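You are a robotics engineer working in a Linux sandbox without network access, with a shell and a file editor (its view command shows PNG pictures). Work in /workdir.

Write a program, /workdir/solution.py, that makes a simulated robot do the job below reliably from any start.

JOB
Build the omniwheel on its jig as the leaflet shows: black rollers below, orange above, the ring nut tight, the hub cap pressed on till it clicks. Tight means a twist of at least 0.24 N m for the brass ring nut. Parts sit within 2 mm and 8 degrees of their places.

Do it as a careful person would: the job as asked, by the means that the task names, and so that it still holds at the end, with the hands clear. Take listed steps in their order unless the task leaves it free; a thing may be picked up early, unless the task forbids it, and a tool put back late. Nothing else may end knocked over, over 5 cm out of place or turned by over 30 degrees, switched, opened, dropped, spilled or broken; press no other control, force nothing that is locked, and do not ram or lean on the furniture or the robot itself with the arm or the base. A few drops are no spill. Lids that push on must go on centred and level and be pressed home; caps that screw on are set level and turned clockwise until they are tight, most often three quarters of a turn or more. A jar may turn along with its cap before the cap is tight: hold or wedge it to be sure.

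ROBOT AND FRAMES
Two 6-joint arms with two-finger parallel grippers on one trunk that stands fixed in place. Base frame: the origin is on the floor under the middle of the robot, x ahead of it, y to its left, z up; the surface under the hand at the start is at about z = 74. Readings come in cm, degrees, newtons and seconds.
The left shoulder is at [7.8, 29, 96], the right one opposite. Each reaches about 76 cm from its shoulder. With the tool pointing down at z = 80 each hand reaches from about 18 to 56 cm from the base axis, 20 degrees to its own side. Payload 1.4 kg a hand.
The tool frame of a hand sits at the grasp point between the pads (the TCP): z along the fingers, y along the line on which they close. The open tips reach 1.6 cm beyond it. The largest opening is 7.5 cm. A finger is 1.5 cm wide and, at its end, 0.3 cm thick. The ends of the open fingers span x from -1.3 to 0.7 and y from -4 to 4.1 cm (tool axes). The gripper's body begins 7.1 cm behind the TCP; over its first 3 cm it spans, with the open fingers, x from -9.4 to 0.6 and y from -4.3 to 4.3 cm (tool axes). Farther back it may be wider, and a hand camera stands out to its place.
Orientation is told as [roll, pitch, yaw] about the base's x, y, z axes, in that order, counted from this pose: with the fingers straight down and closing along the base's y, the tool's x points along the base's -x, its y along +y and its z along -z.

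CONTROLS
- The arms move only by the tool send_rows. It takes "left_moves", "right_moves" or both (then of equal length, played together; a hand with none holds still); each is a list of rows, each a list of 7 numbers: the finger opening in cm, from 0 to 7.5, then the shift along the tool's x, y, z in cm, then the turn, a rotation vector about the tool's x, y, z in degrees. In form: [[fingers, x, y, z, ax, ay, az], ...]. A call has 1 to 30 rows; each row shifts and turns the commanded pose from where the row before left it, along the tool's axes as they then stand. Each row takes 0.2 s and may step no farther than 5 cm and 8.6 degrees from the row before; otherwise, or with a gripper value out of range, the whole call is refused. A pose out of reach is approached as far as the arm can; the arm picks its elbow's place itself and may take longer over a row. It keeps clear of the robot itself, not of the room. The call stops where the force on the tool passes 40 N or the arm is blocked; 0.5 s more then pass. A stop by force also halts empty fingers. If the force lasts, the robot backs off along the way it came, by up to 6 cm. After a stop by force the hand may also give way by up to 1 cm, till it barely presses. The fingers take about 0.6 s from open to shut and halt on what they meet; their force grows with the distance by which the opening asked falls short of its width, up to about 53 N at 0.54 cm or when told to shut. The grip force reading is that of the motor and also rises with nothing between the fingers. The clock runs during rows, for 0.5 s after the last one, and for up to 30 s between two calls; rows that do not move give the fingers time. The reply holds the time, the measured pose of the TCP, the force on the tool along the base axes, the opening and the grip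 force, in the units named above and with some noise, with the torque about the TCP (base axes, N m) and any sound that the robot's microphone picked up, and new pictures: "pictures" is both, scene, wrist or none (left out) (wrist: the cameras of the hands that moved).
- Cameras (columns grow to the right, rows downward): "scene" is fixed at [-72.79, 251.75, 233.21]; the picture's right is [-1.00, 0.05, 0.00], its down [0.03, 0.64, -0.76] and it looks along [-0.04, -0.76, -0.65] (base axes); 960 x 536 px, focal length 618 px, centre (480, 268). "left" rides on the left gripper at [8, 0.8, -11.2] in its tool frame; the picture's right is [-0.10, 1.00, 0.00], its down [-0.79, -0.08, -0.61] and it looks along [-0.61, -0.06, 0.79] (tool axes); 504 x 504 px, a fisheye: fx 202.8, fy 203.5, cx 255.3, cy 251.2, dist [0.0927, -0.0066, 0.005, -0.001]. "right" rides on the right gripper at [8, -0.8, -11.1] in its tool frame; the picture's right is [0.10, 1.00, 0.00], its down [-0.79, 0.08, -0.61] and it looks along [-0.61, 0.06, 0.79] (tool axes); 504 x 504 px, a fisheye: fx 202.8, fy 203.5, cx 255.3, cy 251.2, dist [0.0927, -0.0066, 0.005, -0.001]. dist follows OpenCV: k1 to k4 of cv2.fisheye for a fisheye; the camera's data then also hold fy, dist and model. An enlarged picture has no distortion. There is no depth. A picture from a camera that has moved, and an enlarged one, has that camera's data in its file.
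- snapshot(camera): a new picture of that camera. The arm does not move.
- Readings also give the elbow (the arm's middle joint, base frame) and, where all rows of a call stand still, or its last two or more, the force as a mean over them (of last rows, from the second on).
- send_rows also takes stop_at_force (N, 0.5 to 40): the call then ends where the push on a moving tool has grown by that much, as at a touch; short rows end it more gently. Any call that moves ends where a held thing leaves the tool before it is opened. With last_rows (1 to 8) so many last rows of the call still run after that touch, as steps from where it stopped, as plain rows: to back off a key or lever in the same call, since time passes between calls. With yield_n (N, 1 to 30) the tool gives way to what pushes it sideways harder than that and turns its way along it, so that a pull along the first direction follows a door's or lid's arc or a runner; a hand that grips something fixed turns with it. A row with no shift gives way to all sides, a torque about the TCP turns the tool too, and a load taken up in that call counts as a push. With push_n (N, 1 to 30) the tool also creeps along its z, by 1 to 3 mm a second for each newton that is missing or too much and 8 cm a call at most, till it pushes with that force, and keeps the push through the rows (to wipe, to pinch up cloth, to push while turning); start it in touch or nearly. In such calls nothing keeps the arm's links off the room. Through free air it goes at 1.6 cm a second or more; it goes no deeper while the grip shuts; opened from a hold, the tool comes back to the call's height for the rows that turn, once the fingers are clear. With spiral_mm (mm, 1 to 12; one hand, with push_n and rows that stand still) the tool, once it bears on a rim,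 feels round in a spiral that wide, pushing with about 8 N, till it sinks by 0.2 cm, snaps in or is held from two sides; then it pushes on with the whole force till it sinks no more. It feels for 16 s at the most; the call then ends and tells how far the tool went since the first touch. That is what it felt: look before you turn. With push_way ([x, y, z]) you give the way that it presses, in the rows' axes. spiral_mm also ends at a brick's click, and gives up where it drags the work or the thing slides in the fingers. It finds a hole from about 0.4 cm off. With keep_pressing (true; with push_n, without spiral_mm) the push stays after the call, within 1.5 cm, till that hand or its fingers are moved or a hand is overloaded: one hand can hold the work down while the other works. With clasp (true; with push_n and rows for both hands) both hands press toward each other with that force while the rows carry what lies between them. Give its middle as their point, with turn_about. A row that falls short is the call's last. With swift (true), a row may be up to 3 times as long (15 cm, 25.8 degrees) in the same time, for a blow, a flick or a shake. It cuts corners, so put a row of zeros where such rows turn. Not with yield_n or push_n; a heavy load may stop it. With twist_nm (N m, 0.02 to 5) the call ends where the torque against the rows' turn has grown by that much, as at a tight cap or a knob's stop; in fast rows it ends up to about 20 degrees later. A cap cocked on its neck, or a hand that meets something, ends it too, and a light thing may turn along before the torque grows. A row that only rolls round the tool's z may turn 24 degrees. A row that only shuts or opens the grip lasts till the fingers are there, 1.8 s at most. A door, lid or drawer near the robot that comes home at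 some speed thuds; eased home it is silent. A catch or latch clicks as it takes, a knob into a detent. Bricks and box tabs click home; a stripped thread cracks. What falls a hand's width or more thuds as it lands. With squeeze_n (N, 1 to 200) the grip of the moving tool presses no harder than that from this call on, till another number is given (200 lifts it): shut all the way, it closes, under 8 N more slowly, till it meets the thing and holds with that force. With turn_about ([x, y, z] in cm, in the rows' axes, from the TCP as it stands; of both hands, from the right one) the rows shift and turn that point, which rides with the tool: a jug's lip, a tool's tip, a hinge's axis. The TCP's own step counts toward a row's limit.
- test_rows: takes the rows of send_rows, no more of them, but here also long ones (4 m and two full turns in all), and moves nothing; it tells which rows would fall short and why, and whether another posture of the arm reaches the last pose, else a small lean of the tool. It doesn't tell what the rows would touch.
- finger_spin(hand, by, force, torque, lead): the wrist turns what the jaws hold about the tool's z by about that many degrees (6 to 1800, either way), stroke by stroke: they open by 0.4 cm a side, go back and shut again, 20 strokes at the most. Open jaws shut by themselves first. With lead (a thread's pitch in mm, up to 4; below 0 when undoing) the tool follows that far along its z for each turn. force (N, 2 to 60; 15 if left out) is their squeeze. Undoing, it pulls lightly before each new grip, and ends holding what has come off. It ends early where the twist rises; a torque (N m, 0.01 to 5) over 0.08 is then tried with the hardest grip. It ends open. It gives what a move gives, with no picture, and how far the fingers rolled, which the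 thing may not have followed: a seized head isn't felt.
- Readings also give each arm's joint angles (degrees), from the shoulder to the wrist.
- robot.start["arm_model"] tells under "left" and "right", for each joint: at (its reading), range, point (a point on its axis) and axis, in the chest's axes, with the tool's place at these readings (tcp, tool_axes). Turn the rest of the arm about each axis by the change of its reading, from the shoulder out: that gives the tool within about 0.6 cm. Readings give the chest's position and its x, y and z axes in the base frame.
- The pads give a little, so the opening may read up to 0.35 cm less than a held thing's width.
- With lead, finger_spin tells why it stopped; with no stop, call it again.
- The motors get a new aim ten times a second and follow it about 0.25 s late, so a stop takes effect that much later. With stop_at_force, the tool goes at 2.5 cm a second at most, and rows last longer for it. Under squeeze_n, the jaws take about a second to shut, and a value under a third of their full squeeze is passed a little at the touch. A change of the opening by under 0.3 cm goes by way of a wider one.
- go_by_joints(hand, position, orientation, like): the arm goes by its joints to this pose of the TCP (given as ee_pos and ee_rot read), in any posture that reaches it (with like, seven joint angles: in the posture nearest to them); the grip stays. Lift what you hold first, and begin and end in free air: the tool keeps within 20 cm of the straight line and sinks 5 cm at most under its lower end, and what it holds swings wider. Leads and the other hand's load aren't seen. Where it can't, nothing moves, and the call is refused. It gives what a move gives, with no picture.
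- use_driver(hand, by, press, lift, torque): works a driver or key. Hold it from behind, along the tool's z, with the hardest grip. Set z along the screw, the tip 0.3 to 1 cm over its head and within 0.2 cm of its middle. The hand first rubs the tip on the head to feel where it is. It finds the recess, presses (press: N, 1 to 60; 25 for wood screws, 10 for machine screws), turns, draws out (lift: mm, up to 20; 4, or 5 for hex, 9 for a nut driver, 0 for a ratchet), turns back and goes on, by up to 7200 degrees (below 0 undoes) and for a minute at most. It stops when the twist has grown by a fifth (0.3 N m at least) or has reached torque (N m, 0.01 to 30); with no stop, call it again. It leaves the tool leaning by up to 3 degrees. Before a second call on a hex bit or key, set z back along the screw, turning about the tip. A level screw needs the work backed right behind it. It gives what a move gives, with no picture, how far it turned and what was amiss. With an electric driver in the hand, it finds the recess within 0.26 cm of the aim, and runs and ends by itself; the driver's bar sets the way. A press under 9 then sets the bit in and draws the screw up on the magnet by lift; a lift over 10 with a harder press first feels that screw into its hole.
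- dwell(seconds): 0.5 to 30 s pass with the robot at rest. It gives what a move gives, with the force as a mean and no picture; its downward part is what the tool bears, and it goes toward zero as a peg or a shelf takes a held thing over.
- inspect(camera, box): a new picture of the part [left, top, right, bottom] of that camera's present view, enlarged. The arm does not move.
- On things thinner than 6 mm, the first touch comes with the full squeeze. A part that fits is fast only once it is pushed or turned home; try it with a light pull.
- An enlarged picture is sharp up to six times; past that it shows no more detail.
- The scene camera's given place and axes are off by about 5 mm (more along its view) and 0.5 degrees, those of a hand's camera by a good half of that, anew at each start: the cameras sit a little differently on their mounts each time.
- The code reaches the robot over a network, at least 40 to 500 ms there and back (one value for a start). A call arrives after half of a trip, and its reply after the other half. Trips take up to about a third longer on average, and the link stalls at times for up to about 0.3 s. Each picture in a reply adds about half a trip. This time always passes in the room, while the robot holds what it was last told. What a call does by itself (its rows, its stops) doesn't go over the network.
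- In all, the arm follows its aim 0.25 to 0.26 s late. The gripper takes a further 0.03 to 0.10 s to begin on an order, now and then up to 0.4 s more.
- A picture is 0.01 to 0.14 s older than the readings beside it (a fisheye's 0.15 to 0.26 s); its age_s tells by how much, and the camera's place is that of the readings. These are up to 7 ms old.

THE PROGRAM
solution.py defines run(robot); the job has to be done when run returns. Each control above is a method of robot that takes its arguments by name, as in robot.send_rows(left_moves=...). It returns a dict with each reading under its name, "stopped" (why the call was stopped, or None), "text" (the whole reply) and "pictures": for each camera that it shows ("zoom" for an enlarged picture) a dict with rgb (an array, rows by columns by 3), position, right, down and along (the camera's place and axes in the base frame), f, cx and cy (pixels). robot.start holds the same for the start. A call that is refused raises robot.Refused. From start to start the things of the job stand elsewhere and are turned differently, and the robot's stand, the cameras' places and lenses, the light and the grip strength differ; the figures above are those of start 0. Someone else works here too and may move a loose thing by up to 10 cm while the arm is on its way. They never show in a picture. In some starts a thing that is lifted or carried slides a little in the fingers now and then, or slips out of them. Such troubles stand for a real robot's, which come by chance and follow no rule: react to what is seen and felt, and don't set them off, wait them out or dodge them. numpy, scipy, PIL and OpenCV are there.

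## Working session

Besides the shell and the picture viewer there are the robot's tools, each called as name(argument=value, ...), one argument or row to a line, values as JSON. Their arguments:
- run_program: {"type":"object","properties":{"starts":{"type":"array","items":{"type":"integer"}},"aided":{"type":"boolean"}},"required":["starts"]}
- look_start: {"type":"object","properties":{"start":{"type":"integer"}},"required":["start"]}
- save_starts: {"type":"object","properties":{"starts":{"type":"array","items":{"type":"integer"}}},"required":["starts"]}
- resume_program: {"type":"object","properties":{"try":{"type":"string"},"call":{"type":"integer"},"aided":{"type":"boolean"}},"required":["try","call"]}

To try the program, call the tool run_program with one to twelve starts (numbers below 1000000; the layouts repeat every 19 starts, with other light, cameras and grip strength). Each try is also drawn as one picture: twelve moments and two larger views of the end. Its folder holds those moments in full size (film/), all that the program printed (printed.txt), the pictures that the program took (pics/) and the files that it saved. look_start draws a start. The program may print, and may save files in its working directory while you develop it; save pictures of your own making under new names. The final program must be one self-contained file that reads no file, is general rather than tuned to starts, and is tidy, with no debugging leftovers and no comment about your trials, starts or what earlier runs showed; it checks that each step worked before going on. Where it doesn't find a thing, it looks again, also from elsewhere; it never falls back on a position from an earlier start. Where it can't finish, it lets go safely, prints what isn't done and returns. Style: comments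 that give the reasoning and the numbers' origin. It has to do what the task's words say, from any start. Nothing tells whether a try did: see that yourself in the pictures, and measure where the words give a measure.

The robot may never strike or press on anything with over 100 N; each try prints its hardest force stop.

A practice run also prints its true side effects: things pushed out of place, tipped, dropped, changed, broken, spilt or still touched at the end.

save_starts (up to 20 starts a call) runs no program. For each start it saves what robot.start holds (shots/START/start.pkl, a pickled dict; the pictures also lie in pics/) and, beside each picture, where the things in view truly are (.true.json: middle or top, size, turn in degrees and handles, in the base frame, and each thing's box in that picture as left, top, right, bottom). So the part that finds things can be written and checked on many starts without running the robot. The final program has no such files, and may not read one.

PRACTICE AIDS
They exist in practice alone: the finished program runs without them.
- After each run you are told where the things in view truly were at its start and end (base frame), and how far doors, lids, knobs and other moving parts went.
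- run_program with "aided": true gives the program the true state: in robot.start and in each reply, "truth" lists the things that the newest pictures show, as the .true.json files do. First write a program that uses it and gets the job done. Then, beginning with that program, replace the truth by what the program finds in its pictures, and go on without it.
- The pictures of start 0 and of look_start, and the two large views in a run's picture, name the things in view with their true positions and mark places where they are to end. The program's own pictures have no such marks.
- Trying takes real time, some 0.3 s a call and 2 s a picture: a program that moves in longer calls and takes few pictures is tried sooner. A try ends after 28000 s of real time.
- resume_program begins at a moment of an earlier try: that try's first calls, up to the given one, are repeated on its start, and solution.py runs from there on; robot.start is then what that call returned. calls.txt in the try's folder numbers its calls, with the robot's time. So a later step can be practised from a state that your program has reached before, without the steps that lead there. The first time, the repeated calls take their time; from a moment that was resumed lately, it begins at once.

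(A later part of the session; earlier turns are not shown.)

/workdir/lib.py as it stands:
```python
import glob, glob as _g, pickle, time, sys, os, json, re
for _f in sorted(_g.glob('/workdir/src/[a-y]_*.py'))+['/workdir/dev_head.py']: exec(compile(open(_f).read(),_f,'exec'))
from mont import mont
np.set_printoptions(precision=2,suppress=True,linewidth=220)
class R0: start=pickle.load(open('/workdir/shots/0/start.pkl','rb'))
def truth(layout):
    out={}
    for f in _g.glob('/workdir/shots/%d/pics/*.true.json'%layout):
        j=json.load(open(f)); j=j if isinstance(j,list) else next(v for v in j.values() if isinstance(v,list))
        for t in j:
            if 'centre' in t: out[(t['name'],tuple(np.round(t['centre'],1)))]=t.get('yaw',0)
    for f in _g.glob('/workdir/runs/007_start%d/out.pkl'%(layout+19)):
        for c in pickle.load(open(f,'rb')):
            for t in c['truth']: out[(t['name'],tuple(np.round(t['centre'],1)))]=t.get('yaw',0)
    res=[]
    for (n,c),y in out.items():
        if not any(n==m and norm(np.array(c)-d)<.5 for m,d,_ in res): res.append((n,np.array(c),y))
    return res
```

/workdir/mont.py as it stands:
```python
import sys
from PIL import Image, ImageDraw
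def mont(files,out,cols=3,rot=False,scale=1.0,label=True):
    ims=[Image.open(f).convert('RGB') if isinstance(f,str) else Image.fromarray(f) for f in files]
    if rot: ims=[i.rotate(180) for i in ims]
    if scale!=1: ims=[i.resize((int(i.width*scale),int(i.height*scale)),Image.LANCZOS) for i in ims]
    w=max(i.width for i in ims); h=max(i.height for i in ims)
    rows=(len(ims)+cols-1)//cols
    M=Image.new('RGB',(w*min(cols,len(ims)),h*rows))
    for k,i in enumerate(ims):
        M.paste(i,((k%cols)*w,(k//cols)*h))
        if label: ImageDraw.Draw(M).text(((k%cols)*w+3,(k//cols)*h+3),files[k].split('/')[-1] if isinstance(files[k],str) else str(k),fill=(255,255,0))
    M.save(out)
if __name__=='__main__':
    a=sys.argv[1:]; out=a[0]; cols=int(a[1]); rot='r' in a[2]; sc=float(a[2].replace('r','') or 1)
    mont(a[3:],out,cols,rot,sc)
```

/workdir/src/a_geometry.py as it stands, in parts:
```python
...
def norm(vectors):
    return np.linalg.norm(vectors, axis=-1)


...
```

```bash
cd /workdir; grep -A200 'PLAN ring nut' runs/026_start1/notes.txt | grep -v 'glide\|fingers' | cut -c1-190 | head -70; tail -1 runs/026_start*/notes.txt
```

```text
[590 839] PLAN ring nut [ 51.81 -34.9   74.19] right w 3.36 open 4.86 drop 0.0 p42/r0 p42/r0 seat 0 [ 0.03 -0.02  9.31] 0.1s
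[592 842]  refine ring nut right True sup 0.61 moved [-0.2   0.12  0.01 -0.11  0.43  0.27] at [ 51.61 -34.78  74.21]
[597 851]   held True sup 0.81 off [-0.06  0.    0.09  0.17 -0.03 -0.04] gap 3.33
[597 851]   holder True sup 0.58 off [-0.29 -0.07  0.16 -0.62  0.06  1.27]
[605 860]   held True sup 0.79 off [-0.01 -0.    0.01 -0.05 -0.04  0.  ] gap 3.33
[605 860]   holder True sup 0.61 off [-0.28 -0.08  0.17 -0.44  0.09  1.34]
[610 866]   held True sup 0.77 off [ 0.01 -0.   -0.01 -0.01  1.36  0.01] gap 3.31
[610 866]   holder True sup 0.59 off [-0.31 -0.09  0.18 -1.26  0.77  1.39]
[610 866]   RELEASE at [ 0.05 -0.08  0.71] [ 0.34 -0.43 -0.06] drop 0.0
[610 866] RANGE 40 -45
[611 869] STROKE 0 [ 0.5 -1.7  0.5] [0.   0.   0.12] [-0.05 -0.13  0.  ] 3.31
[615 874] NUT 0.72 [-0.05 -0.1   7.81] 0.45
[623 887] STROKE 1 [3.1 2.8 1. ] [-0.03  0.05  0.15] [ 0.02 -0.    0.09] 3.3
[627 892] NUT 0.72 [-0.2  -0.16  7.74] 0.42
[636 905] STROKE 2 [-2.2 -2.9  0.9] [-0.05 -0.05  0.11] [ 0.1  -0.05  0.23] 3.2
[640 910] NUT 0.73 [-0.16 -0.15  7.7 ] 0.5
[649 925] STROKE 3 [-2.4 -3.5  0.6] [ 0.01 -0.01  0.1 ] [ 0.02 -0.02  0.11] 3.33
[653 930] NUT 0.72 [-0.17 -0.12  7.69] 0.4
[662 942] STROKE 4 [2.1 1.4 1.6] [-0.04  0.09  0.11] [ 0.08 -0.02  0.07] 3.3
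[666 946] NUT 0.73 [-0.17 -0.13  7.63] 0.39
[673 957] STROKE 5 [-2.4 -3.5  0.5] [-0.01 -0.06  0.14] [ 0.1  -0.12  0.13] 3.19
[677 962] NUT 0.68 [-0.13 -0.14  7.65] 0.38
[686 975] STROKE 6 [-2.4 -1.8  0.8] [ 0.   -0.02  0.07] [0.06 0.   0.18] 3.31
[690 980] NUT 0.65 [-0.14 -0.15  7.57] 0.41
[698 991] STROKE 7 [-3.2 -2.2  0.8] [0.03 0.02 0.13] [-0.01  0.04 -0.01] 3.31
[702 996] NUT 0.63 [-0.1  -0.18  7.53] 0.55
[711 1009] STROKE 8 [2.  2.6 0.2] [-0.07  0.03  0.1 ] [ 0.09 -0.07  0.2 ] 3.17
[715 1014] NUT 0.66 [-0.13 -0.19  7.49] 0.42
[724 1026] STROKE 9 [-3.1 -2.3  0.8] [-0.05  0.03  0.09] [-0.02  0.02  0.05] 3.3
[728 1031] NUT 0.66 [-0.24 -0.14  7.49] 0.62
[737 1045] STROKE 10 [-4.1 -2.5  0.6] [ 0.01 -0.01  0.15] [0.05 0.   0.01] 3.3
[741 1050] NUT 0.67 [-0.09 -0.2   7.47] 0.57
[750 1063] STROKE 11 [-3.7 -3.5  1.3] [-0.01  0.03  0.11] [-0.06  0.08  0.13] 3.21
[754 1068] NUT 0.63 [-0.14 -0.22  7.39] 0.32
[763 1081] STROKE 12 [-2.9 -3.2  0.2] [ 0.08 -0.04  0.06] [-0.    0.1  -0.03] 3.19
[767 1086] NUT 0.6 [-0.16 -0.16  7.36] 0.39
[774 1096] STROKE 13 [0.4 0.1 0.8] [-0.01  0.01  0.09] [0.02 0.02 0.1 ] 3.33
[778 1101] NUT 0.64 [-0.13 -0.16  7.37] 0.44
[787 1114] STROKE 14 [2.2 3.2 0. ] [-0.12  0.02  0.09] [ 0.09 -0.09  0.13] 3.31
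[791 1119] NUT 0.63 [-0.17 -0.18  7.28] 0.39
[800 1131] STROKE 15 [-2.4 -2.5 -0.1] [-0.03 -0.05  0.11] [ 0.01 -0.08  0.16] 3.19
[804 1136] NUT 0.62 [-0.13 -0.18  7.28] 0.47
[813 1150] STROKE 16 [-3.6 -4.1  2.3] [ 0.01 -0.02  0.08] [-0.01  0.06  0.08] 3.32
[817 1155] NUT 0.65 [-0.16 -0.18  7.21] 0.43tail: option used in invalid context -- 1
```

View /workdir/runs/026_start1/film.png

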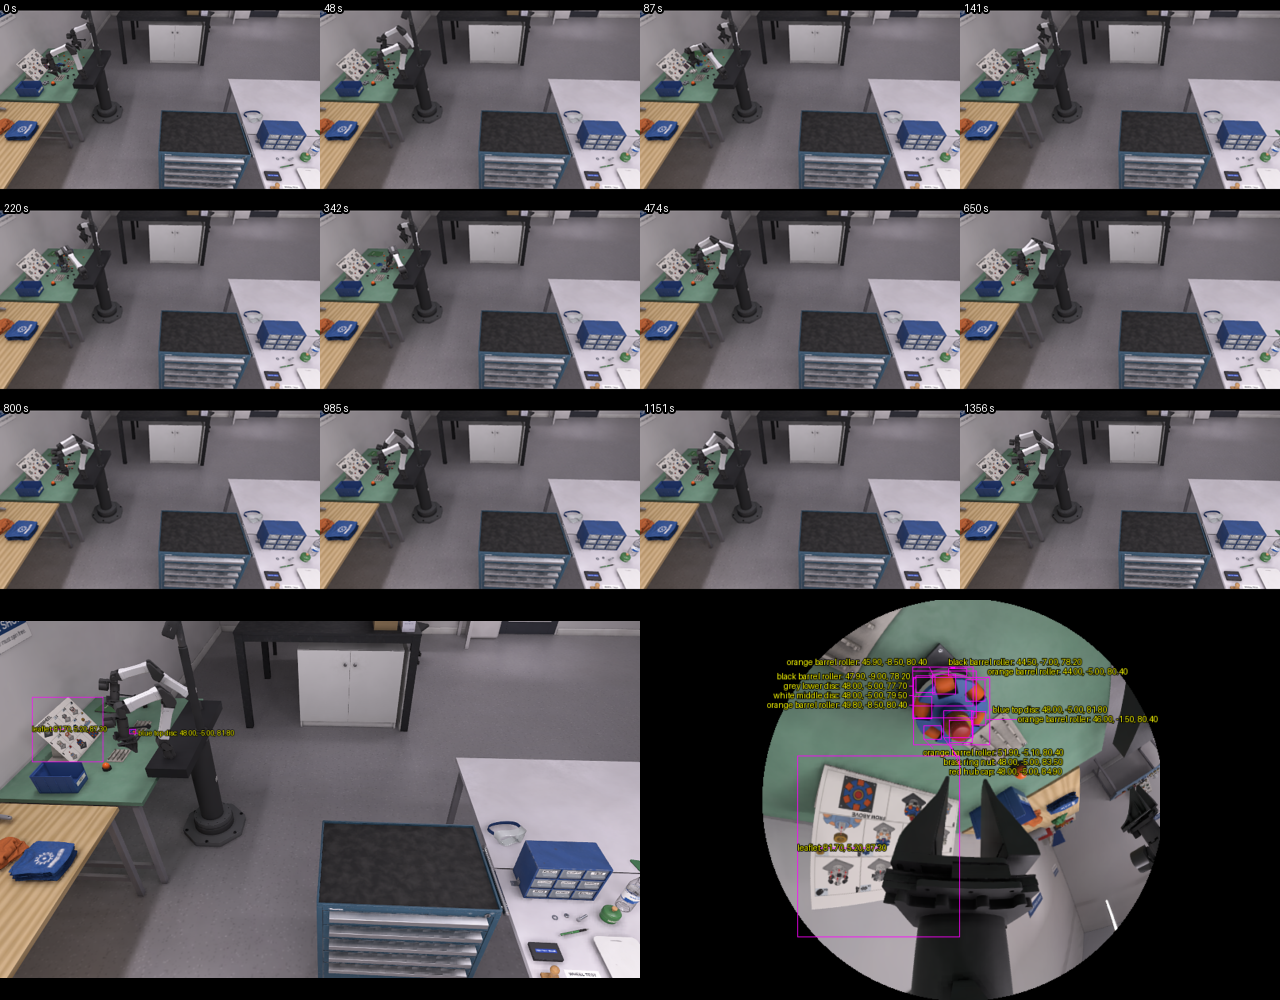

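```bash
cd /workdir; grep -A400 'STROKE 20' runs/026_start1/notes.txt | grep -v 'glide\|fingers' | cut -c1-260 | tail -42; for s in 8 0 13; do tail -n1 runs/026_start$s/notes.txt; done
```

```text
[857 1213] STROKE 20 [-3.8 -3.4  1.3] [ 0.01 -0.05  0.08] [0.08 0.02 0.11] 3.32
[861 1218] NUT 0.63 [-0.15 -0.16  7.09] 0.47
[870 1231] STROKE 21 [-4.5 -4.2  1.6] [-0.1  -0.1   0.07] [ 0.11 -0.18  0.11] 3.19
[874 1236] NUT 0.63 [-0.15 -0.15  7.05] 0.43
[883 1249] STROKE 22 [-3.5 -1.9 -0.1] [ 0.   -0.01  0.07] [0.01 0.01 0.09] 3.31
[887 1254] NUT 0.62 [-0.18 -0.18  7.01] 0.45
[891 1262] STROKE 23 [-2.5 -2.5 -0.3] [ 0.02 -0.05  0.09] [ 0.03 -0.02 -0.01] 3.32
[895 1267] NUT 0.63 [-0.18 -0.17  7.01] 0.47
[903 1279] STROKE 24 [-3.7 -2.6  0.3] [-0.02 -0.08  0.12] [0.02 0.01 0.09] 3.18
[907 1283] NUT 0.61 [-0.16 -0.17  6.93] 0.53
[910 1291] STROKE 25 [-4.1 -3.6  0. ] [-0.03 -0.06  0.  ] [ 0.03 -0.1   0.03] 3.34
[914 1296] NUT 0.63 [-0.2  -0.14  6.97] 0.62
[920 1305]    STOPPED stopped in row 11 (right hand): the torque grew by the amount asked; the commanded pose is now the measured one
[920 1305] STROKE 26 [1.3 2.  2.5] [-0.01  0.    0.11] [-0.32  0.09  0.12] 3.28
[923 1310]   holder True sup 0.66 off [-0.13 -0.02  0.08 -0.78 -0.28 -1.77]
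[925 1313]   holder True sup 0.64 off [-0.12  0.02  0.22 -0.36 -0.41 -1.67]
[925 1313]   inspect [0.64 0.64 0.22 0.15] [-0.   -0.09 -0.16  0.61  0.11  0.01]
[925 1313] INSTALLED ring nut
[927 1316]  refine hub cap right True sup 0.67 moved [-0.14  0.07  0.17 -0.18  1.25 -1.9 ] at [38.21 -8.19 74.23]
[927 1316] PLAN hub cap [38.21 -8.19 74.23] right w 2.4 open 3.9 drop 0.0 p33/r0 p35/r0 seat 0 [ 0.03 -0.02 10.21] 0.3s
[929 1319]  refine hub cap right True sup 0.78 moved [-0.17 -0.11 -0.03  0.07 -0.86 -1.3 ] at [38.04 -8.3  74.21]
[934 1328]   held True sup 0.67 off [-0.18  0.01 -0.09  0.73 -0.24 -0.19] gap 2.33
[934 1328]   holder True sup 0.63 off [-0.27  0.01  0.11 -0.54 -0.27 -1.59]
[942 1336]   held True sup 0.67 off [ 0.01 -0.   -0.02  0.06 -0.07 -0.  ] gap 2.33
[942 1336]   holder True sup 0.57 off [-0.2  -0.03  0.15 -0.54 -0.41 -1.76]
[945 1340]   held True sup 0.67 off [-0.01  0.    0.01 -0.32 -0.01  0.1 ] gap 2.33
[945 1340]   holder True sup 0.59 off [-0.23 -0.02  0.13 -0.63 -0.24 -1.75]
[945 1340]   RELEASE at [0.13 0.   0.49] [ 0.51 -0.78  0.15] drop 0.0
[946 1342] PRESS 4 [3.  2.  3.7] [ 0.01  0.11  0.69 -0.66  0.12  0.12] [-0.13 -0.09 -0.37 -0.1   0.1  -0.16] 
[947 1343] PRESS 8 [0.  0.  6.6] [-0.09  0.24  0.65 -0.46  0.02  0.12] [-0.17 -0.18 -0.49 -0.18  0.4  -0.2 ] 
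[948 1345]    SOUND heard snap
[948 1345] PRESS 12 [-1.5  0.5  9.9] [-0.2   0.62  0.33  0.09  0.12  0.01] [-0.19 -0.34 -0.7  -0.59  0.85 -0.27] 
[949 1346] PRESS 16 [-1.6 -0.3 14.2] [ 0.06  0.7   0.39  0.24  0.35 -0.04] [-0.36 -0.27 -0.83 -0.94  1.   -0.1 ] 
[950 1347] PRESS 20 [ 0.6  0.3 19. ] [0.01 0.72 0.62 0.3  0.48 0.  ] [-0.46 -0.41 -0.98 -1.16  1.22 -0.25] 
[951 1349]    STOPPED stopped in row 3 (right hand): the arm was blocked; the commanded pose is now the measured one
[951 1349] PRESS 24 [-0.9 -0.7  3.3] [-0.11  0.62  0.2  -0.59  0.21  0.  ] [ 0.08 -0.13 -0.52 -0.27  0.12 -0.23] 
[955 1353]   holder True sup 0.64 off [-0.19 -0.14  0.1  -0.76 -0.3  -1.62]
[957 1355]   holder True sup 0.65 off [-0.08  0.    0.28 -0.79 -0.56 -1.23]
[957 1355]   inspect [0.7 0.7 0.7 0.7] [-0.   -0.11  0.04  0.89  1.77  0.16]
[957 1355] INSTALLED hub cap
[957 1355] END real 1787 wait 1668
[827 1158] END real 1550 wait 1438
[802 1203] END real 1435 wait 1308
[454 754] END real 814 wait 742
```

```bash
cd /workdir; cat > sm.py <<'EOF'
import sys,re
# short story of a run
for run in sys.argv[1:]:
    out=[]; n=0
    for l in open('/workdir/runs/%s/notes.txt'%run):
        m=re.match(r'\[(\d+) (\d+)\] (.*)',l)
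        if not m:
            if 'Error' in l or 'Unfinished:' in l: out.append(l.strip()[:150])
            continue
        k,t,s=m.groups()
        if s.startswith('PLAN'):
            w=s.split(); n=0
            out.append('|%s %s-'%(k,w[1]) if 'NONE' in s else '|%s %s %s'%(k,w[1],re.sub(r'.*\] (.)\w+ w (\S+) open \S+ drop (\S+) (\S+) (\S+) seat.*',r'\1 w\2 d\3 \5',s)))
        elif s.startswith('  held'): n+=1
        elif s.startswith('INSTALLED'): out.append('ok%d'%n)
        elif s.startswith('NOT SEATED'): out.append('NOTSEATED%d'%n)
        elif s.startswith('REACH'): out.append('|%s DRAW'%k)
        elif s.startswith(' refine') and 'False' in s: out.append('%s GONE'%k)
        elif s.startswith('!') or s.startswith('END'): out.append('[%s %s] '%(k,t)+s[:90])
        elif 'STOPPED' in s: out.append('%s STOP(%s)'%(k,s.strip()[8:48]))
    print(run,' '.join(out),'\n')
EOF
python sm.py 026_start1 026_start8 026_start0 026_start13
```

```text
026_start1 |84 black l w3.2 d0.0 p-0/r0 |96 hub r w2.2 d0.0 p42/r0 ok4 |122 grey l w5.71 d0.0 p28/r-0 ok3 |155 black r w2.0 d0.22 p33/r-42 ok5 |183 black l w2.0 d0.26 p16/r-37 ok3 |206 black l w2.0 d0.26 p17/r36 208 GONE 210 GONE |217 black l w2.0 d0.25 p9/r36 ok3 |245 black l w2.0 d0.26 p37/r-36 ok3 |270 black r w2.0 d0.22 p0/r35 ok3 |294 black- |294 black l w2.0 d0.0 p42/r-6 |311 black r w2.0 d0.38 p30/r30 ok4 |341 white l w5.71 d0.0 p42/r-0 344 GONE |346 white l w5.71 d0.0 p48/r-0 ok3 |382 orange r w2.0 d0.34 p1/r-30 ok3 |404 orange r w2.0 d0.38 p17/r30 ok5 |435 orange r w2.0 d0.31 p16/r-35 ok3 |457 orange r w2.0 d0.38 p17/r31 ok5 |496 orange r w3.2 d0.91 p18/r1 ok3 |524 orange r w3.2 d0.91 p18/r1 ok4 |567 blue r w3.8 d0.0 p28/r0 ok3 |590 ring r w3.36 d0.0 p42/r0 920 STOP(stopped in row 11 (right hand): the torq) ok3 |927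 hub r w2.4 d0.0 p35/r0 951 STOP(stopped in row 3 (right hand): the arm w) ok3 [957 1355] END real 1787 wait 1668 

026_start8 |82 black l w2.0 d0.0 p20/r0 |94 hub l w2.2 d0.0 p20/r0 ok3 |122 grey l w5.71 d0.0 p42/r-0 ok3 |157 black l w2.0 d0.22 p34/r42 ok3 |189 black r w2.0 d0.22 p30/r42 ok3 |222 black l w2.0 d0.22 p-0/r37 ok3 |244 black l w2.0 d0.22 p1/r-36 ok3 |269 black l w2.0 d0.26 p33/r-36 ok3 |302 black r w2.0 d0.74 p27/r11 ok3 |333 white l w5.71 d0.0 p42/r-0 ok3 |381 orange l w2.0 d0.3 p7/r35 ok3 |401 orange r w2.0 d0.34 p-1/r30 ok3 |432 orange l w2.0 d0.38 p30/r-29 ok3 |465 orange r w2.0 d0.38 p35/r31 ok4 |500 orange l w2.0 d0.38 p16/r-30 ok4 |528 orange r w3.2 d0.98 p29/r1 ok5 |575 blue r w3.8 d0.0 p42/r-0 ok3 |605 ring r w3.36 d0.0 p28/r-0 611 STOP(stopped in row 14 (right hand): the held) |618 ring r w3.36 d0.0 p35/r-0 798 STOP(stopped in row 5 (right hand): the held ) NOTSEATED5 |806 ring l w3.36 d0.0 p20/r-0 <run_path>.Unfinished: line-up [827 1158] END real 1550 wait 1438 

026_start0 |72 DRAW |83 DRAW |93 DRAW |104 black l w2.0 d0.0 p10/r0 |115 hub l w2.2 d0.0 p35/r0 ok8 |189 grey- |189 grey- |189 grey l w2.57 d0.0 p48/r0 |191 white l w5.71 d0.0 p20/r0 |205 grey- |205 grey l w2.57 d0.0 p48/r0 |219 grey r w5.71 d0.0 p35/r-0 ok3 |247 black l w2.0 d0.22 p29/r43 NOTSEATED3 |272 black- |272 black- |272 black- |274 black l w2.0 d0.26 p34/r-36 ok5 |304 black l w2.0 d0.22 p8/r-42 ok3 |328 black l w2.0 d0.26 p23/r36 ok3 |354 black l w2.0 d0.6 p19/r-17 ok3 |374 black l w2.0 d0.95 p21/r-0 ok3 399 GONE |406 black l w2.0 d0.22 p29/r43 ok5 |433 white l w5.71 d0.0 p20/r-0 ok3 |467 orange r w2.0 d0.37 p27/r-36 ok3 |496 orange r w2.0 d0.38 p36/r30 ok4 |522 orange r w2.0 d0.34 p0/r30 ok3 |545 orange r w2.0 d0.38 p35/r-30 ok8 |620 orange r w3.2 d1.0 p36/r-0 ok4 |660 orange-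 |660 orange r w3.2 d0.0 p-0/r0 |671 orange l w2.0 d0.82 p20/r-6 ok3 |697 blue l w3.8 d0.0 p42/r-0 <run_path>.Unfinished: insert [802 1203] END real 1435 wait 1308 

026_start13 |74 DRAW |87 DRAW |97 DRAW |111 DRAW |122 DRAW |132 DRAW |142 DRAW |153 DRAW |164 hub l w2.2 d0.0 p-0/r0 ok3 |195 grey l w5.71 d0.0 p28/r-0 ok3 |228 black l w2.0 d0.22 p26/r43 ok9 |284 black l w2.0 d0.22 p0/r-37 ok3 |306 black l w2.0 d0.22 p1/r-36 ok3 |326 black l w2.0 d0.26 p23/r36 ok3 |351 black r w2.0 d0.26 p33/r35 NOTSEATED3 |388 black r w2.0 d0.96 p28/r-1 ok3 |421 black- |421 black- |421 black- |421 DRAW |431 black- |431 black- |431 black- |431 DRAW |442 black l w3.2 d0.83 p7/r-1 <run_path>.Unfinished: line-up [454 754] END real 814 wait 742 
```

```bash
cd /workdir; cat > t12.py <<'EOF'
from lib import *
G=[]
for f in glob.glob('runs/%s_*/log.pkl'%sys.argv[1]): G+=[l for l in pickle.load(open(f,'rb')) if l[0]=='glide' and not l[-1].get('press')]
side,q0,qg,q,bur,d,e=[np.array([g[i] for g in G]) for i in range(2,9)]; slow=np.array(['stride' in g[-1] for g in G])
print(len(G)); dq=qg-q0; r=q-qg
ok=(np.abs(e[:,2])<.45)&(qg[:,2]>40)
for j in range(6):
    o=[]
    for lo,hi in ((0,.07),(.07,.15),(.15,.3),(.3,.6),(.6,1.5),(1.5,30)):
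        m=ok&~slow&(np.abs(dq[:,j])>=lo)&(np.abs(dq[:,j])<hi); x=r[m,j]*np.sign(dq[m,j]); o.append('%5.2f±%.2f(%d)'%(x.mean(),x.std(),m.sum()) if m.sum() else '-')
    print(j,*o)
for b in np.unique(bur): m=ok&(bur==b)&~slow; print(b,m.sum(),r[m].mean(0),e[m,:3].mean(0))
for lo,hi in ((0,.12),(.12,.2),(.2,.4),(.4,1),(1,9)):
    m=ok&~slow&(norm(d[:,:3])>=lo)&(norm(d[:,:3])<hi); print(lo,hi,m.sum(),np.sqrt((e[m]**2).mean(0)),((norm(e[m,:2])<.07)&(np.abs(e[m,2])<.105)).mean().round(2),(norm(e[m,:2])<.07).mean().round(2))
m=ok&slow; h=np.radians(-side*qg[:,0]); rad=e[:,0]*np.cos(h)+e[:,1]*np.sin(h); tan=-e[:,0]*np.sin(h)+e[:,1]*np.cos(h)
print('lower',m.sum(),'rad',rad[m].mean(),rad[m].std(),'tan',tan[m].std(),'z',e[m,2].mean(),e[m,2].std())
EOF
python t12.py 026; grep -A75 'PLAN blue' runs/026_start0/notes.txt | cut -c1-150 | sed -n '1,48p'
```

```text
1384
0 -0.02±0.07(654) -0.03±0.09(322)  0.01±0.10(155) -0.02±0.12(36) -0.00±0.10(21)  0.06±0.11(4)
1 -0.03±0.08(264) -0.08±0.09(217) -0.16±0.12(274) -0.23±0.19(177) -0.22±0.27(113) -0.20±0.19(147)
2  0.01±0.20(174) -0.08±0.21(209) -0.12±0.23(284) -0.20±0.29(259) -0.19±0.38(178) -0.10±0.39(88)
3 -0.03±0.20(158) -0.08±0.23(163) -0.12±0.22(253) -0.26±0.27(283) -0.18±0.37(118) -0.15±0.29(217)
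4 -0.02±0.08(394) -0.07±0.08(316) -0.15±0.11(335) -0.14±0.16(91) -0.17±0.11(33) -0.18±0.12(23)
5 -0.02±0.07(446) -0.08±0.08(334) -0.12±0.11(260) -0.17±0.15(92) -0.11±0.15(38) -0.15±0.10(22)
0.0 308 [-0.01 -0.1  -0.03  0.09 -0.    0.02] [ 0.   -0.    0.09]
0.1 415 [-0.01  0.06 -0.04  0.01 -0.01 -0.  ] [ 0.   -0.01 -0.03]
0.4 231 [-0.04 -0.17 -0.02 -0.18 -0.01  0.09] [0.1  0.06 0.18]
0.6 164 [ 0.01  0.02  0.07 -0.09 -0.03 -0.02] [-0.    0.03 -0.04]
0.8 74 [ 0.01  0.01  0.1  -0.06 -0.01  0.04] [-0.04  0.01 -0.04]
0 0.12 131 [0.06 0.06 0.08 0.12 0.14 0.12] 0.26 0.29
0.12 0.2 297 [0.07 0.08 0.12 0.15 0.16 0.12] 0.13 0.26
0.2 0.4 430 [0.11 0.09 0.21 0.19 0.27 0.12] 0.07 0.17
0.4 1 145 [0.11 0.1  0.24 0.2  0.31 0.14] 0.08 0.19
1 9 189 [0.09 0.09 0.18 0.16 0.19 0.14] 0.21 0.32
lower 105 rad 0.021479783351309647 0.07109824284273158 tan 0.04962035801459467 z 0.15524160620859945 0.12682878188662167
[697 1046] PLAN blue disc [60.02 -0.89 74.22] left w 3.8 open 5.3 drop 0.0 p42/r-0 p42/r-0 seat 0 [0.01 0.02 6.68] 0.1s
[699 1048]  refine blue disc left True sup 0.63 moved [-0.13  0.17 -0.08  0.22  0.18  0.03] at [59.89 -0.72 74.14]
[700 1050]     glide [-0.43  0.05 -1.56] err [0.04 0.1  0.15] rot 0.24 F [-1.3  1.6  0.3] Tz -0.03
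[701 1052]     glide [-0.04 -0.1  -1.85] err [0.12 0.06 0.42] rot 0.35 F [-6.2  4.6  0.1] Tz 0.04
[702 1053]     glide [-0.12 -0.06 -0.42] err [0.13 0.07 0.41] rot 0.32 F [-4.6  2.3 -0.7] Tz 0.03
[703 1054]     glide [-0.13 -0.07 -0.41] err [0.12 0.05 0.31] rot 0.24 F [-5.6  4.2 -0.1] Tz -0.02
[704 1055]     glide [-0.12 -0.05 -0.31] err [ 0.1  -0.07  0.25] rot 0.28 F [ 4.1 -3.  -1.1] Tz -0.03
[705 1056]     glide [-0.1   0.07 -0.25] err [ 0.01 -0.05  0.04] rot 0.23 F [-7.1  5.3  1.3] Tz -0.05
[706 1058]    fingers 0 -> 3.66 15.9
[708 1062]   held True sup 0.6 off [ 0.02  0.01 -0.05  0.09  0.33  0.27] gap 3.66
[708 1062]   holder True sup 0.54 off [-0.12 -0.    0.09  0.35  0.25 -0.76]
[709 1064]     glide [-0.16 -0.   -0.96] err [ 0.12 -0.02  0.15] rot 0.23 F [-3.1  2.5 -1.9] Tz -0.03
[710 1066]     glide [-0.12  0.02 -2.8 ] err [ 0.03 -0.12  0.13] rot 0.4 F [-1.   1.6 -0.3] Tz -0.03
[711 1067]     glide [-0.03  0.12 -0.13] err [-0.03 -0.03  0.07] rot 0.09 F [-3.   2.4 -0.9] Tz -0.04
[712 1067]   held True sup 0.61 off [ 0.01  0.   -0.01 -0.1   0.02  0.1 ] gap 3.66
[712 1067]   holder True sup 0.49 off [-0.23 -0.02  0.08  0.62  0.26 -0.95]
[713 1070]     glide [-0.04 -0.01 -1.16] err [0.18 0.02 0.33] rot 0.6 F [ 2.4 -2.5  0.8] Tz 0.0
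[714 1072]     glide [-0.18 -0.02 -1.08] err [0.35 0.   0.94] rot 1.2 F [-1.6 -0.2 -0.5] Tz 0.1
[715 1074]     glide [-0.35 -0.    0.96] err [0.13 0.02 0.09] rot 0.37 F [ 2.6 -1.8 -1. ] Tz 0.04
[716 1076]     glide [-0.13 -0.02 -0.09] err [ 0.1  -0.    0.03] rot 0.42 F [-2.1  2.2  0.8] Tz -0.01
[717 1076]   held True sup 0.61 off [ 0.17  0.05 -0.21  2.05  5.93  3.92] gap 3.54
[717 1076]   holder True sup 0.5 off [-0.22  0.07  0.09  0.22  0.28 -3.73]
[718 1078]     glide [ 0.01  0.24 -0.11] err [ 0.1  -0.03 -0.07] rot 0.24 F [ 2.2 -1.7  0.9] Tz 0.07
[719 1079]     glide [-0.1   0.03  0.07] err [ 0.03 -0.03 -0.07] rot 0.23 F [ 4.2 -2.6 -0.6] Tz 0.05
[720 1079]   held True sup 0.61 off [ 0.02 -0.   -0.02  0.1   0.06  0.01] gap 3.56
[720 1079]   holder True sup 0.46 off [-0.14  0.02  0.14  0.16  0.22 -3.66]
[721 1082]     glide [ 0.07 -0.08  0.12] err [-0.12  0.06 -0.19] rot 0.17 F [-3.   1.1 -0.7] Tz -0.08
[722 1083]     glide [ 0.12 -0.06  0.19] err [-0.13  0.06 -0.15] rot 0.18 F [ 0.2 -0.1 -0.6] Tz 0.01
[723 1084]     glide [ 0.13 -0.06  0.15] err [-0.11  0.03 -0.11] rot 0.21 F [ 0.4  0.8 -1.6] Tz 0.02
[724 1085]     glide [ 0.11 -0.03  0.11] err [-0.08  0.02 -0.07] rot 0.14 F [ 2.1 -0.9 -1.8] Tz -0.02
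[725 1086]     glide [ 0.08 -0.02  0.07] err [-0.07  0.02 -0.07] rot 0.18 F [ 0.3 -1.1 -1.5] Tz 0.03
[726 1087]     glide [ 0.07 -0.02  0.07] err [-0.05 -0.01 -0.07] rot 0.09 F [ 0.6 -0.6  0.8] Tz -0.06
[727 1089]     glide [ 0.05  0.01 -1.03] err [ 0.15 -0.08  0.43] rot 0.56 F [-2.1  0.8  0.8] Tz -0.01
[728 1091]     glide [-0.15  0.08  0.72] err [ 0.07 -0.   -0.22] rot 0.16 F [ 1.2 -2.1 -2.3] Tz 0.02
[729 1092]     glide [-0.07  0.    0.22] err [-0.06 -0.07 -0.09] rot 0.07 F [ 0.5  0.1 -2.7] Tz -0.07
[730 1092]   held True sup 0.65 off [ 0.03  0.02 -0.04  0.16  1.72  0.98] gap 3.54
[730 1092]   holder True sup 0.47 off [-0.13 -0.05  0.14  0.05  0.25 -3.7 ]
[731 1095]     glide [0.05 0.07 0.02] err [-0.06 -0.02 -0.13] rot 0.13 F [ 0.1  1.3 -0.2] Tz -0.06
[732 1097]     glide [0.06 0.02 0.13] err [-0.04 -0.04 -0.09] rot 0.15 F [ 1.6 -0.7  0.8] Tz -0.09
[733 1099]     glide [ 0.04  0.04 -1.01] err [ 0.15 -0.04  0.42] rot 0.62 F [ 2.9 -1.8  0.1] Tz -0.02
[734 1100]     glide [-0.15  0.04  0.73] err [ 0.01  0.03 -0.09] rot 0.23 F [-1.1  0.  -0.8] Tz -0.02
[735 1100]   held True sup 0.63 off [ 0.08  0.03 -0.09  1.29  3.98  2.26] gap 3.49
[735 1100]   holder True sup 0.5 off [-0.11  0.11  0.15  0.51  0.25 -3.62]
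[736 1103]     glide [-0.06  0.05 -0.03] err [ 0.04 -0.06 -0.  ] rot 0.16 F [-1.6  2.6  0.3] Tz -0.02
[737 1105]     glide [-0.04  0.06 -1.1 ] err [0.15 0.   0.34] rot 0.56 F [-0.6  0.2  2.9] Tz -0.04
[738 1107]     glide [-0.15 -0.   -1.09] err [ 0.46 -0.21  1.19] rot 1.89 F [-5.7  4.   3.8] Tz -0.08
[739 1109]     glide [-0.46  0.21  0.71] err [-0.01 -0.03 -0.15] rot 0.2 F [-4.   1.  -1.1] Tz -0.06
[740 1110]     glide [0.01 0.03 0.15] err [-0.02 -0.01 -0.1 ] rot 0.11 F [ 0.3  0.2 -1.7] Tz -0.03
```

```bash
cd /workdir; cat > tr.py <<'EOF'
import pickle,sys
run,a,b=sys.argv[1],int(sys.argv[2]),int(sys.argv[3]); keys=sys.argv[4:]; last=None
for l in pickle.load(open('runs/%s/log.pkl'%run,'rb')):
    if l[0]=='call' and a<=l[1]<=b and l[2]!='send_rows':
        o=' '.join('%s%s y%.0f t%s'%(t['name'][:3],t['centre'],t.get('yaw',0),t.get('tilt')) for t in l[4].get('truth',[]) if 'centre' in t and any(k in t['name'] for k in keys))
        if o!=last and o: print(l[1],o)
        last=o
EOF
python tr.py 026_start0 690 760 'wheel hub' blue white; python mont.py my/a.png 3 0.9 runs/026_start0/o708_holder.jpg runs/026_start0/o712_holder.jpg runs/026_start0/o735_holder.jpg
```

```text
690 whe[48.0, 9.9, 80.6] y-149 t0 whi[48.0, 9.9, 79.5] y91 t0 blu[60.0, -1.3, 75.3] y-87 t0
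708 whe[48.0, 9.9, 80.6] y-149 t0 whi[48.0, 9.9, 79.5] y91 t0 blu[48.2, 9.9, 87.3] y-91 t1
712 whe[48.0, 9.9, 80.6] y-149 t0 whi[48.0, 9.9, 79.5] y91 t0 blu[48.1, 10.0, 83.8] y-91 t0
717 whe[48.0, 10.0, 80.6] y-152 t0 whi[48.0, 10.0, 79.5] y88 t0 blu[47.8, 9.8, 83.8] y-96 t6
720 whe[48.0, 10.0, 80.6] y-152 t0 whi[48.0, 10.0, 79.5] y88 t0 blu[48.0, 10.0, 83.6] y-95 t0
730 whe[48.0, 10.0, 80.6] y-152 t0 whi[48.0, 10.0, 79.5] y88 t0 blu[48.0, 9.9, 83.7] y-95 t2
735 whe[48.0, 10.0, 80.6] y-152 t0 whi[48.0, 10.0, 79.5] y88 t0 blu[48.0, 10.0, 83.7] y-97 t4
741 whe[48.0, 10.0, 80.6] y-152 t0 whi[48.0, 10.0, 79.5] y88 t0 blu[48.0, 10.1, 83.7] y-97 t3
746 whe[48.0, 10.0, 80.6] y-152 t0 whi[48.0, 10.0, 79.5] y88 t0 blu[48.0, 10.0, 83.8] y-94 t0
752 whe[48.0, 10.0, 80.6] y-152 t0 whi[48.0, 9.9, 79.5] y88 t0 blu[48.0, 9.9, 83.8] y-94 t0
```

View /workdir/my/a.png

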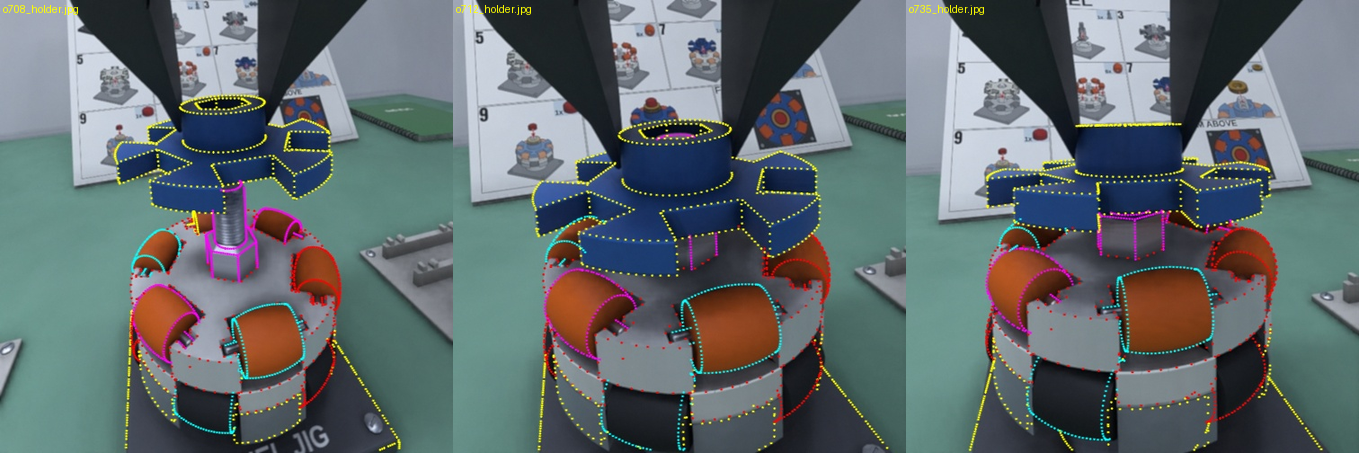

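```bash
cd /workdir; for s in 1 8; do grep -A12 'PLAN blue' runs/026_start$s/notes.txt | grep fingers; done; for s in 0 13; do grep 'REACH\|refine' runs/026_start$s/notes.txt | awk '/REACH/{p=4} p>0{print; p--}' | head -32 | grep -v 'refine.*True' | sed 's/np.float64//' | cut -c1-130; done; grep -A8 '^\[132 .*REACH' runs/026_start13/notes.txt | cut -c1-150; grep -B9 -A3 'NOT SEATED' runs/026_start0/notes.txt runs/026_start13/notes.txt -h| cut -c1-150; tail -n 22 runs/026_start13/notes.txt | grep '^\[' | cut -c1-150
```

```text
[573 813]    fingers 0 -> 3.63 15.8
[580 804]    fingers 0 -> 3.89 19.1
[72 88] REACH orange roller [70.14 -0.83 75.17] axis 35.92 ('right', (50.99999999999997), 2.0)
[83 114] REACH orange roller [68.52 -2.69 75.15] axis -31.22 ('right', (45.0), 2.0)
[93 132] REACH orange roller [67.29 -3.8  75.08] axis -45.16 ('right', (45.0), 2.0)
[74 98] REACH orange roller [69.6   7.07 75.41] axis 67.36 ('left', (48.0), 2.0)
[87 120] REACH orange roller [67.8   8.14 75.25] axis 77.57 ('left', (48.0), 2.0)
[97 140] REACH orange roller [70.64 -1.04 75.43] axis -38.36 ('right', (56.999999999999986), 2.0)
[111 169] REACH orange roller [69.05 -1.79 75.11] axis -89.5 ('left', (54.0), 2.0)
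[122 194] REACH orange roller [67.01 -1.08 75.34] axis -55.67 ('left', (48.0), 2.0)
[132 215] REACH black roller [81.34 29.65 75.16] axis -54.77 ('left', (72.0), 1.1)
[142 234] REACH black roller [80.83 29.39 75.35] axis -60.41 ('left', (72.0), 1.5)
[153 255] REACH black roller [79.7  28.99 75.15] axis -70.31 ('left', (68.99999999999999), 2.0)
[132 215] REACH black roller [81.34 29.65 75.16] axis -54.77 ('left', np.float64(72.0), 1.1)
[134 220]  refine black roller left True sup 0.55 moved [-0.17  0.06  0.12  0.02  0.02  0.05] at [81.17 29.71 75.28]
[135 222]     glide [-0.17  0.34 -1.02] err [ 0.05 -0.1   0.21] rot 0.2 F [-4.7 -0.5  0.7] Tz 0.08
[136 224]     glide [-0.05  0.1  -0.61] err [-0.07 -0.1  -0.15] rot 0.36 F [-0.6  0.3  1.4] Tz 0.02
[137 227]     glide [-2.58  1.06  0.15] err [-0.08 -0.36 -0.39] rot 0.6 F [-0.5  0.4  1. ] Tz 0.04
[138 229]     glide [0.  0.  1.5] err [-0.08 -0.02 -0.29] rot 0.43 F [2.2 0.  0.4] Tz 0.01
[140 233]  refine black roller left True sup 0.75 moved [ 0.98 -0.73 -0.02 -0.02 -0.02 -5.85] at [80.83 29.46 75.26]
[142 234]  refine black roller left True sup 0.75 moved [-0.   -0.08  0.09 -0.05 -0.03 -0.05] at [80.83 29.39 75.35]
[142 234] REACH black roller [80.83 29.39 75.35] axis -60.41 ('left', np.float64(72.0), 1.5)
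[264 403]     glide [-0.03  0.07 -0.06] err [ 0.04 -0.02  0.07] rot 0.18 F [ 0.3  0.9 -0.4] Tz -0.03
[265 405]     glide [-0.04  0.02 -1.4 ] err [-0.03  0.02 -0.03] rot 0.19 F [-0.8  0.9 -2.1] Tz 0.01
[266 405]   held True sup 0.54 off [-0.02  0.01  0.02 -0.32 -0.22 -0.19] gap 1.84
[266 405]   holder True sup 0.62 off [-0.24  0.03  0.05 -0.44  0.77  0.26]
[266 405]   RELEASE at [-0.04  0.    0.22] [ 0.09 -0.32 -0.01] drop 0.22
[267 407]    fingers 2.6 -> 2.66 0.1
[269 410]   holder True sup 0.63 off [-0.06  0.02  0.12 -0.52  0.28  0.43]
[271 413]   holder True sup 0.63 off [-0.06  0.11  0.06 -0.47  0.46  0.51]
[271 413]   inspect [0.41 0.29 0.41 0.28] [-0.04  0.09  0.27 -0.   -0.91  2.22]
[271 413] NOT SEATED black roller
[272 413]  measure black roller left [44.28  8.08 77.36] OK [44.23  8.06 78.18] tilt 1.11 sup [0.39 0.39 0.49] col 0.98 238
[272 413]  refine black roller left True sup 0.49 moved [-0.07 -0.03 -0.12  0.89  0.91 -0.77] at [44.2   8.06 78.24]
[272 413] PLAN black roller [44.2   8.06 78.24] NONE 1.1s
--
    save_obj(c, 'state%03d.pkl' % SPY.n); old(c, kind); save_obj(c, 'state%03d.pkl' % SPY.n)
                                          ~~~^^^^^^^^^
  File "solution.py", line 1751, in fit_one
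    self.install(self.working, thing, plan[1])
    ~~~~~~~~~~~~^^^^^^^^^^^^^^^^^^^^^^^^^^^^^^
  File "solution.py", line 1831, in <lambda>
    old = getattr(cls, name); setattr(cls, name, lambda *a, **k: fn(old, *a, **k))
                                                                 ~~^^^^^^^^^^^^^^
  File "solution.py", line 1904, in _
    r = old(c, arm, thing, *a); note('INSTALLED' if thing.seat is not None else 'NOT SEATED', thing.kind.name); return r
  File "solution.py", line 1663, in install
    raise Unfinished("insert")
<run_path>.Unfinished: insert
--
[377 608]     glide [-0.07 -0.07 -0.03] err [0.1  0.07 0.18] rot 0.17 F [ 7.8  2.5 -1.3] Tz -0.07
[378 610]     glide [-0.1  -0.07 -0.18] err [ 0.    0.04 -0.05] rot 0.09 F [ 7.9  3.4 -2.1] Tz 0.0
[379 612]     glide [-0.   -0.04 -1.23] err [-0.01  0.07  0.18] rot 0.48 F [-3.5 -1.5  0.4] Tz 0.07
[380 612]   held True sup 0.64 off [-0.04  0.    0.05  0.12 -0.02  0.04] gap 1.86
[380 612]   holder False sup 0.34 off [ 0.12 -0.05  0.04  1.07  2.74  0.07]
[381 614]    fingers 2.6 -> 2.58 0.1
[383 618]   holder True sup 0.61 off [-0.08 -0.08  0.21  0.44  0.98  1.97]
[385 621]   holder True sup 0.63 off [-0.07 -0.07  0.11  0.53  1.    1.95]
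[385 621]   inspect [0.62 0.28 0.28 0.18] [ -0.03   0.18   0.62   0.24 -23.91   7.5 ]
[385 621] NOT SEATED black roller
[388 630]  refine black roller left True sup 0.53 moved [ 0.04  0.18  0.04  1.25 -1.39  0.53] at [51.56  8.42 78.89]
[388 630] PLAN black roller [51.56  8.42 78.89] right w 2.0 open 3.5 drop 0.96 p50/r24 p28/r-1 seat 5 [ 3.42 -2.09  4.23] 0.7s
[391 640]  refine black roller right True sup 0.69 moved [ 0.13 -0.27 -0.08 -0.43 -1.6   0.11] at [51.68  8.15 78.81]
--
    save_obj(c, 'state%03d.pkl' % SPY.n); old(c, kind); save_obj(c, 'state%03d.pkl' % SPY.n)
                                          ~~~^^^^^^^^^
  File "solution.py", line 1751, in fit_one
    self.install(self.working, thing, plan[1])
    ~~~~~~~~~~~~^^^^^^^^^^^^^^^^^^^^^^^^^^^^^^
  File "solution.py", line 1831, in <lambda>
    old = getattr(cls, name); setattr(cls, name, lambda *a, **k: fn(old, *a, **k))
                                                                 ~~^^^^^^^^^^^^^^
  File "solution.py", line 1904, in _
    r = old(c, arm, thing, *a); note('INSTALLED' if thing.seat is not None else 'NOT SEATED', thing.kind.name); return r
  File "solution.py", line 1662, in install
    if not self.insert(arm, place.seat):
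           ~~~~~~~~~~~^^^^^^^^^^^^^^^^^
[454 754] END real 814 wait 742
```

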